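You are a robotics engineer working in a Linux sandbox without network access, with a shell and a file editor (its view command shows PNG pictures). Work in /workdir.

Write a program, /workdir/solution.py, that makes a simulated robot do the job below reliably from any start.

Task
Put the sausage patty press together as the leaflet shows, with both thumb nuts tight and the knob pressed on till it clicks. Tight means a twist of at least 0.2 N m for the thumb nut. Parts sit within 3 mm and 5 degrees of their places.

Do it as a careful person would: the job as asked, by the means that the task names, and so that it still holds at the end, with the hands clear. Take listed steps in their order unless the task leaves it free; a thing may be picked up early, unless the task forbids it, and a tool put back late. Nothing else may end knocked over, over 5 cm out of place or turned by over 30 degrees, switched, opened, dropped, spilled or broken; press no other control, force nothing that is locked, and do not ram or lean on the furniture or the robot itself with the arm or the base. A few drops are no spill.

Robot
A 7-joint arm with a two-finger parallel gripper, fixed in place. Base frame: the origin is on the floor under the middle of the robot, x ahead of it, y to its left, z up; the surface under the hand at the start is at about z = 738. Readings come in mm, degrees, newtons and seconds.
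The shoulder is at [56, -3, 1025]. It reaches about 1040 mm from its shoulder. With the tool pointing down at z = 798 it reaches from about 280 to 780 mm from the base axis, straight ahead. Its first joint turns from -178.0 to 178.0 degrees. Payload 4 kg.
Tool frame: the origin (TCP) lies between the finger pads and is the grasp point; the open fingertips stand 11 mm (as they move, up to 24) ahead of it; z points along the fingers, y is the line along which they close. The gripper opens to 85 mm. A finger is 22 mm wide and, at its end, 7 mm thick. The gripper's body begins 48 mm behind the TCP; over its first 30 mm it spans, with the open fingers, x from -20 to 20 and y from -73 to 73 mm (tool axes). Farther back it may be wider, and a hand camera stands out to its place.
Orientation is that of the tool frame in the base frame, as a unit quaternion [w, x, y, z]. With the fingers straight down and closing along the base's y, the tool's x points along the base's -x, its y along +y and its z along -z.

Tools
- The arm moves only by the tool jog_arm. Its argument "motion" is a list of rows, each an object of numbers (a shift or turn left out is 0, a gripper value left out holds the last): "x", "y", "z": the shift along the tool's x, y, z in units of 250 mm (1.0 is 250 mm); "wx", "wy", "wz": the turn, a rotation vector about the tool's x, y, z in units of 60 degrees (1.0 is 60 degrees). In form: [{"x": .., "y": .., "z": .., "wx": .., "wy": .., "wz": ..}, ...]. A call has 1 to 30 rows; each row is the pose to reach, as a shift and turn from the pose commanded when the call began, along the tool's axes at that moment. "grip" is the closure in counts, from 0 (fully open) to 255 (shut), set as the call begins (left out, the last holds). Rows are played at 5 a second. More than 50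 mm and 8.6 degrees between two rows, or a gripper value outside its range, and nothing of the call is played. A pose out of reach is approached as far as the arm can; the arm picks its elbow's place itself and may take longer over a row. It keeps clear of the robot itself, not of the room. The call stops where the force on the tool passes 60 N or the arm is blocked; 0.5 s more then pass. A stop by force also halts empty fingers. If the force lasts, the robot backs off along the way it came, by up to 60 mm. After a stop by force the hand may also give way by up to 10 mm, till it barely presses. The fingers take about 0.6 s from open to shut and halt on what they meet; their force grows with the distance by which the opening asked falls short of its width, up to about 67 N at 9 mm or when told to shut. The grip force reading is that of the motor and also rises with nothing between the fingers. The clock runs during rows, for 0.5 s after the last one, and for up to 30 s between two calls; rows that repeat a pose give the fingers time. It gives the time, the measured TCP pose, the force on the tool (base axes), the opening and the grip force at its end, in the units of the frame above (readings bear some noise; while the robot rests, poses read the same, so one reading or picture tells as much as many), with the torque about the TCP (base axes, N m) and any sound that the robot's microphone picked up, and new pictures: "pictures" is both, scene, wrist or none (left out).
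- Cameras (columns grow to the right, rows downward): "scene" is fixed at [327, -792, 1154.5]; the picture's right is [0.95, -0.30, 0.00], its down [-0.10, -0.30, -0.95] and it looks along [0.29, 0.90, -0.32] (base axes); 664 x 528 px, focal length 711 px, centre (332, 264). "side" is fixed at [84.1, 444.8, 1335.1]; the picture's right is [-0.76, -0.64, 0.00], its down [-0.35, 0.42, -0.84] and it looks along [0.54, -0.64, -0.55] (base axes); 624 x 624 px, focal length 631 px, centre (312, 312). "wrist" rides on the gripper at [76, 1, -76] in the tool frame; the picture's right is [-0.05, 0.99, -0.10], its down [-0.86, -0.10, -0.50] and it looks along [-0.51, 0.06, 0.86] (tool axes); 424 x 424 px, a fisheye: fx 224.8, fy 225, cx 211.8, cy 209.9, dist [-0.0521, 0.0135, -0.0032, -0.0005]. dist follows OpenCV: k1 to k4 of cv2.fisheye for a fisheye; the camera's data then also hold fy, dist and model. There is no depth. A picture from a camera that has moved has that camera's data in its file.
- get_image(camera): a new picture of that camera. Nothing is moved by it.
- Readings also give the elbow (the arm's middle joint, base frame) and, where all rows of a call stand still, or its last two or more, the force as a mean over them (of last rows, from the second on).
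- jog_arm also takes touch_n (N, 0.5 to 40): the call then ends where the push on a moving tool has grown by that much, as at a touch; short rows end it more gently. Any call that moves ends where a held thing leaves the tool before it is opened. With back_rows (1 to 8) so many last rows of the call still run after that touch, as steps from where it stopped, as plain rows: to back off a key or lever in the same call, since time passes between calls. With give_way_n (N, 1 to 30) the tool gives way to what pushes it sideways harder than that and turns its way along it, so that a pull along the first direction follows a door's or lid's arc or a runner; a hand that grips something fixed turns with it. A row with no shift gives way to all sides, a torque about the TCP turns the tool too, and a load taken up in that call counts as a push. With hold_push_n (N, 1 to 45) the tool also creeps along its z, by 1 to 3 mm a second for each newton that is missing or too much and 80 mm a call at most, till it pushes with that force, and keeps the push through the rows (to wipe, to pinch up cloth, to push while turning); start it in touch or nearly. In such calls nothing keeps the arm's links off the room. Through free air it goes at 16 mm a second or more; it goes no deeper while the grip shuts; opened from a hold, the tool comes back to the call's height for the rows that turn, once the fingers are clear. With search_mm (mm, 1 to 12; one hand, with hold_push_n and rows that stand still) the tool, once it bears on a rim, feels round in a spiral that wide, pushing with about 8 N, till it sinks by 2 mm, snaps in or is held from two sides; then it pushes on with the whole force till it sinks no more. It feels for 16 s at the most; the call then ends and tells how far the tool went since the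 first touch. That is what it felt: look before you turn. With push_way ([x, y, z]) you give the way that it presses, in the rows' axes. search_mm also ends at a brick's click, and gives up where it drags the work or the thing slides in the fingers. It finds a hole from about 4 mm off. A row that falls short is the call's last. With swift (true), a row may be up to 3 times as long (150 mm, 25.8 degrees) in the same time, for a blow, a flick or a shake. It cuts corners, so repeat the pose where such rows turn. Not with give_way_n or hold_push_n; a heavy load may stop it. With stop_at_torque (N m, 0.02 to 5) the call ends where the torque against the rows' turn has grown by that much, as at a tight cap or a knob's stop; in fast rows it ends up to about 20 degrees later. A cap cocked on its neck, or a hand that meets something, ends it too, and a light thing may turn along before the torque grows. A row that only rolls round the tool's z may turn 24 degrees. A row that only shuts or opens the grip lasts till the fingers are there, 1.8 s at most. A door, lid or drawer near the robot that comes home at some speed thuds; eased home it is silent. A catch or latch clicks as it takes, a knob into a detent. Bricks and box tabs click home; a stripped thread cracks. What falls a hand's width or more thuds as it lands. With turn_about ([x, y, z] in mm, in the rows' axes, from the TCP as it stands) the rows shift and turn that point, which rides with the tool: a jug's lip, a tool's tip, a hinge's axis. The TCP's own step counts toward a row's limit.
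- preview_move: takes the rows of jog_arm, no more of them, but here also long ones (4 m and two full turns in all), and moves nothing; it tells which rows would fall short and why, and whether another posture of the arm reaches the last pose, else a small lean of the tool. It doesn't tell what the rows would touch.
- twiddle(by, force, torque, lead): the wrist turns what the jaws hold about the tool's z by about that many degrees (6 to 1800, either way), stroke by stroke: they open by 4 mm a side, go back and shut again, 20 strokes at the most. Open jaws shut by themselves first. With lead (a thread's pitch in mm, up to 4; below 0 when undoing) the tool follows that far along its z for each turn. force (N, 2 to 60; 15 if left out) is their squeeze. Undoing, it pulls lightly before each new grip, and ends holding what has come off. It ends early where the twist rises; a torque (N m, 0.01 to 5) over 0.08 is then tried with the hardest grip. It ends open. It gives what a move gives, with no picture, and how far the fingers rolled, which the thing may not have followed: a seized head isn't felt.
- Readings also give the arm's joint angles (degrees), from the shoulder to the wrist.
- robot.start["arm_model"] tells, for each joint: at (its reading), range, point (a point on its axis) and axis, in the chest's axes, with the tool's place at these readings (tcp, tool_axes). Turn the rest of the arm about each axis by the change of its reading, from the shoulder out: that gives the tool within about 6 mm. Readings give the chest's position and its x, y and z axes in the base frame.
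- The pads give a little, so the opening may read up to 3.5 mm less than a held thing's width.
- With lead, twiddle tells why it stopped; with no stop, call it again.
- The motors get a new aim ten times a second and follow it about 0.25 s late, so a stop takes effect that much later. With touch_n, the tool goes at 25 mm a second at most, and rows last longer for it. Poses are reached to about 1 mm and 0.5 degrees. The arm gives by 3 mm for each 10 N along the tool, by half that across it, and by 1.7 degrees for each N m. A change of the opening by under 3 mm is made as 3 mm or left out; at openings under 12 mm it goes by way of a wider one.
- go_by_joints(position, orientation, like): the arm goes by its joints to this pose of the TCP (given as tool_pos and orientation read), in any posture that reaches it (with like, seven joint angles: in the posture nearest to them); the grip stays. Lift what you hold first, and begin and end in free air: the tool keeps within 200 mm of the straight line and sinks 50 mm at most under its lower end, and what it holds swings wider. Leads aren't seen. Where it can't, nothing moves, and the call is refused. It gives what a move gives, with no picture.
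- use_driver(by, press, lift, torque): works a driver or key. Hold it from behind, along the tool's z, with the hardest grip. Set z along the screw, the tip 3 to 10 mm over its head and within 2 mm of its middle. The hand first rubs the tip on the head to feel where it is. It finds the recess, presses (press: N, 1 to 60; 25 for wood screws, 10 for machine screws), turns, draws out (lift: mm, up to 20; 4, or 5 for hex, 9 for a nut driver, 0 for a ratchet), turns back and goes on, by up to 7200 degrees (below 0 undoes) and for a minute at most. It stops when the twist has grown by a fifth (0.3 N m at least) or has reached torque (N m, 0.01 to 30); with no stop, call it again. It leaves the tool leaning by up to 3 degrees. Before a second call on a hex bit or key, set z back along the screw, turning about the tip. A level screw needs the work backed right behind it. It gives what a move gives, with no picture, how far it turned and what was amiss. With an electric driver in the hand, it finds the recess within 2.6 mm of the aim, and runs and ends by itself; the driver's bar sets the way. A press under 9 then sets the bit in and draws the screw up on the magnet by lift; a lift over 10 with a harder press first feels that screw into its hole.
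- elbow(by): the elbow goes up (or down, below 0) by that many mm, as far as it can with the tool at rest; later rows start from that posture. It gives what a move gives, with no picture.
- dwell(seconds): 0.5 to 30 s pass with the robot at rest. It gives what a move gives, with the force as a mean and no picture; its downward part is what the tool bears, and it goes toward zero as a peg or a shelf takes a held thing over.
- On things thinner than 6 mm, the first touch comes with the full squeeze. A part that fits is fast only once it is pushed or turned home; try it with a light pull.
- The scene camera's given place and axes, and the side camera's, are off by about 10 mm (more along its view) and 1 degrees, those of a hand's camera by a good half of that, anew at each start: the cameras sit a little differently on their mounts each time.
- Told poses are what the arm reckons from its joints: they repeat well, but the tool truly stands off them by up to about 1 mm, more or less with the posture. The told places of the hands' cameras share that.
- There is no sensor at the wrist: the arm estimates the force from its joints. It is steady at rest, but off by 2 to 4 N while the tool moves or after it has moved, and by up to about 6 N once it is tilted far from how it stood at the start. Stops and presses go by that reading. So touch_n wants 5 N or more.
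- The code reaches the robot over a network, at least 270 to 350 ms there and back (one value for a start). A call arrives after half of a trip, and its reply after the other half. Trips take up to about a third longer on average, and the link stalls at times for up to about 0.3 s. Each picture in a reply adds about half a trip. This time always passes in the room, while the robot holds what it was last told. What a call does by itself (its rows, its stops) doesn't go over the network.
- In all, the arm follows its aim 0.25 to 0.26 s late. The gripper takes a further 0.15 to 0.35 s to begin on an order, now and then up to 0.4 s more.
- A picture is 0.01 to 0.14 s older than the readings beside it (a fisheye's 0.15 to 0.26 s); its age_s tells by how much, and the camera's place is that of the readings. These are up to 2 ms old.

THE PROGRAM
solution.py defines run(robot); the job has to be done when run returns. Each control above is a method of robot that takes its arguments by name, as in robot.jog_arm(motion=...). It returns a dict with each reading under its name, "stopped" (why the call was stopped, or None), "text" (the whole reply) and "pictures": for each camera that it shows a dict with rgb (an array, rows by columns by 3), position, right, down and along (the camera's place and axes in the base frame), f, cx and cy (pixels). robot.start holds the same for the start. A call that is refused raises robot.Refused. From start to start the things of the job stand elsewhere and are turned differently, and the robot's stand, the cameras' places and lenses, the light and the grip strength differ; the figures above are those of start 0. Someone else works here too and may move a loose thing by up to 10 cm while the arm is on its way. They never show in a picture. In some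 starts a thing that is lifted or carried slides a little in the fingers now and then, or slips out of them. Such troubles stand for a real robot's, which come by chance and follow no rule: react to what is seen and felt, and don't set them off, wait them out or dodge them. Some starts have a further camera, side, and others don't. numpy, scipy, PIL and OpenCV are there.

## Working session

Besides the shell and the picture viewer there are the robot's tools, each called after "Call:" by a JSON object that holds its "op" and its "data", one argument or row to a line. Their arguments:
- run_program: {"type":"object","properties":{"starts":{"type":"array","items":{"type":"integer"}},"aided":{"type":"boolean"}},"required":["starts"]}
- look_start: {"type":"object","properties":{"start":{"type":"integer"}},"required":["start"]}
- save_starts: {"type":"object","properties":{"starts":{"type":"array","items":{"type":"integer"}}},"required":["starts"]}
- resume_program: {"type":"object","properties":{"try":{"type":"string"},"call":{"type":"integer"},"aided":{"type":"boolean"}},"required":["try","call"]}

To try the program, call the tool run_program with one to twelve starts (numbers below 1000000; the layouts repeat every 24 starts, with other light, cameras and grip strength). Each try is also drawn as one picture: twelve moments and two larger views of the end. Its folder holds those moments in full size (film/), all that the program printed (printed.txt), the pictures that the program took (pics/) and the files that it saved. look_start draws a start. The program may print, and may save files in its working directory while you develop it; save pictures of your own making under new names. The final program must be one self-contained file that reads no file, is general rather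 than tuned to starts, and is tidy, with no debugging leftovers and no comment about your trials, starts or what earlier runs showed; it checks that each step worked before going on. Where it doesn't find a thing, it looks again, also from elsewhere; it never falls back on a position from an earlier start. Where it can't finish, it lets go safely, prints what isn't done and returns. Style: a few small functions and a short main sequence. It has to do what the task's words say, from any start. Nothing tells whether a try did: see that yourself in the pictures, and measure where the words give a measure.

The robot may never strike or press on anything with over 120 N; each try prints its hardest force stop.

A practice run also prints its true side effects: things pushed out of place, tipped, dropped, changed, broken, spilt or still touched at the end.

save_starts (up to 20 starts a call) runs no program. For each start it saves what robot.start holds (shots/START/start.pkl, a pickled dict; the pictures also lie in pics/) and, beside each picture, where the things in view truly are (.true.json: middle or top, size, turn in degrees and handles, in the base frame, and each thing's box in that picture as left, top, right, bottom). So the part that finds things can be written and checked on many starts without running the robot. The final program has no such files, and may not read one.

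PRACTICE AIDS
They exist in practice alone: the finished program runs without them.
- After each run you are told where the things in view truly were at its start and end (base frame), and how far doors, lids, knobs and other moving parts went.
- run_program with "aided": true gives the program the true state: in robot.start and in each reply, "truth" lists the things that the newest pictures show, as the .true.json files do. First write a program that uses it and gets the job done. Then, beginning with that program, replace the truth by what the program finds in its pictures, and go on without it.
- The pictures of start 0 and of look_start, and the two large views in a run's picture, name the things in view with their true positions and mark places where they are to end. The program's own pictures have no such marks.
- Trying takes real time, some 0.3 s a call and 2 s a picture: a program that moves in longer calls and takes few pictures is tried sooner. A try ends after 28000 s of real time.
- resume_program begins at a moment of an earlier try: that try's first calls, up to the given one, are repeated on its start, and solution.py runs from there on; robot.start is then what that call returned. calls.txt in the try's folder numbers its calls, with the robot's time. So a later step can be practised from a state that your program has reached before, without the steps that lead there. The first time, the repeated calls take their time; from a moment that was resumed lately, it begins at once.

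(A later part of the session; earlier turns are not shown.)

View /workdir/dev/a.png

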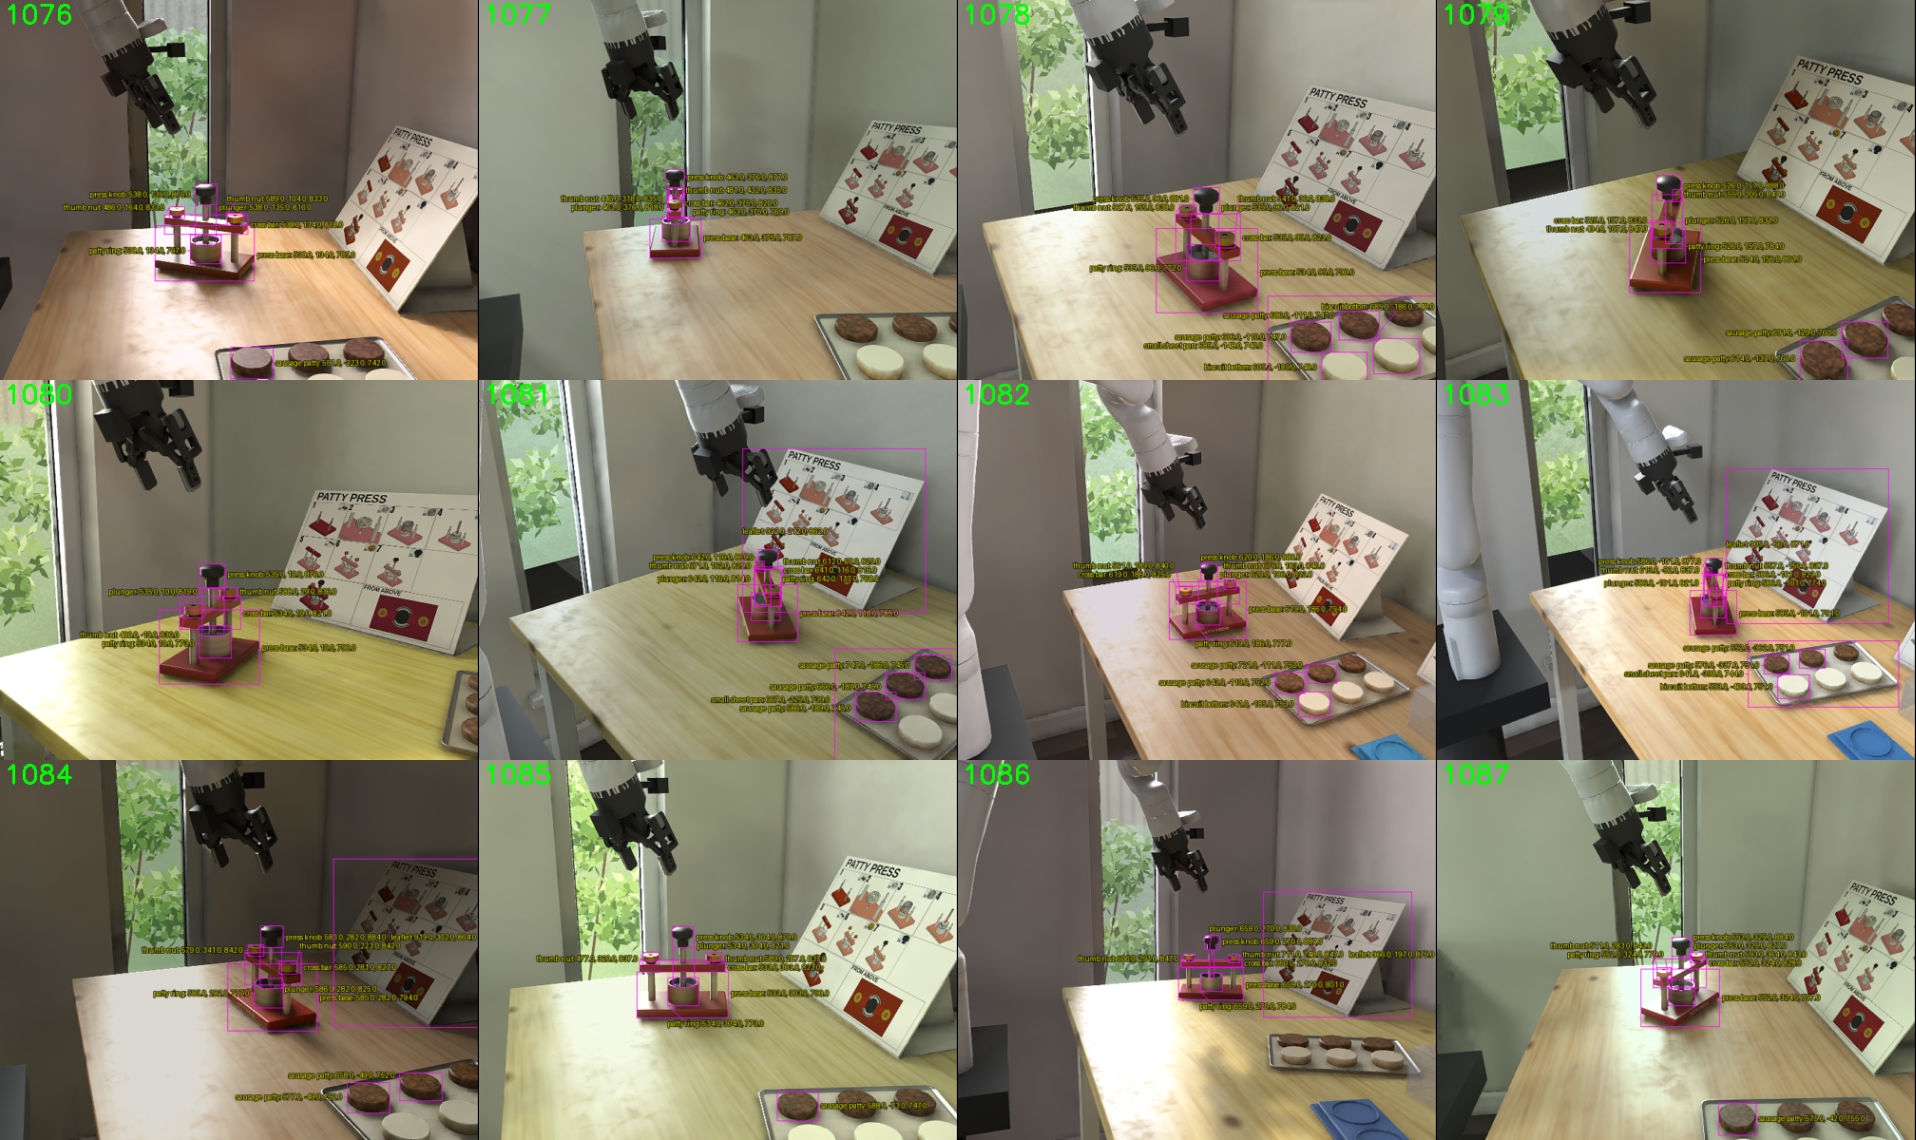

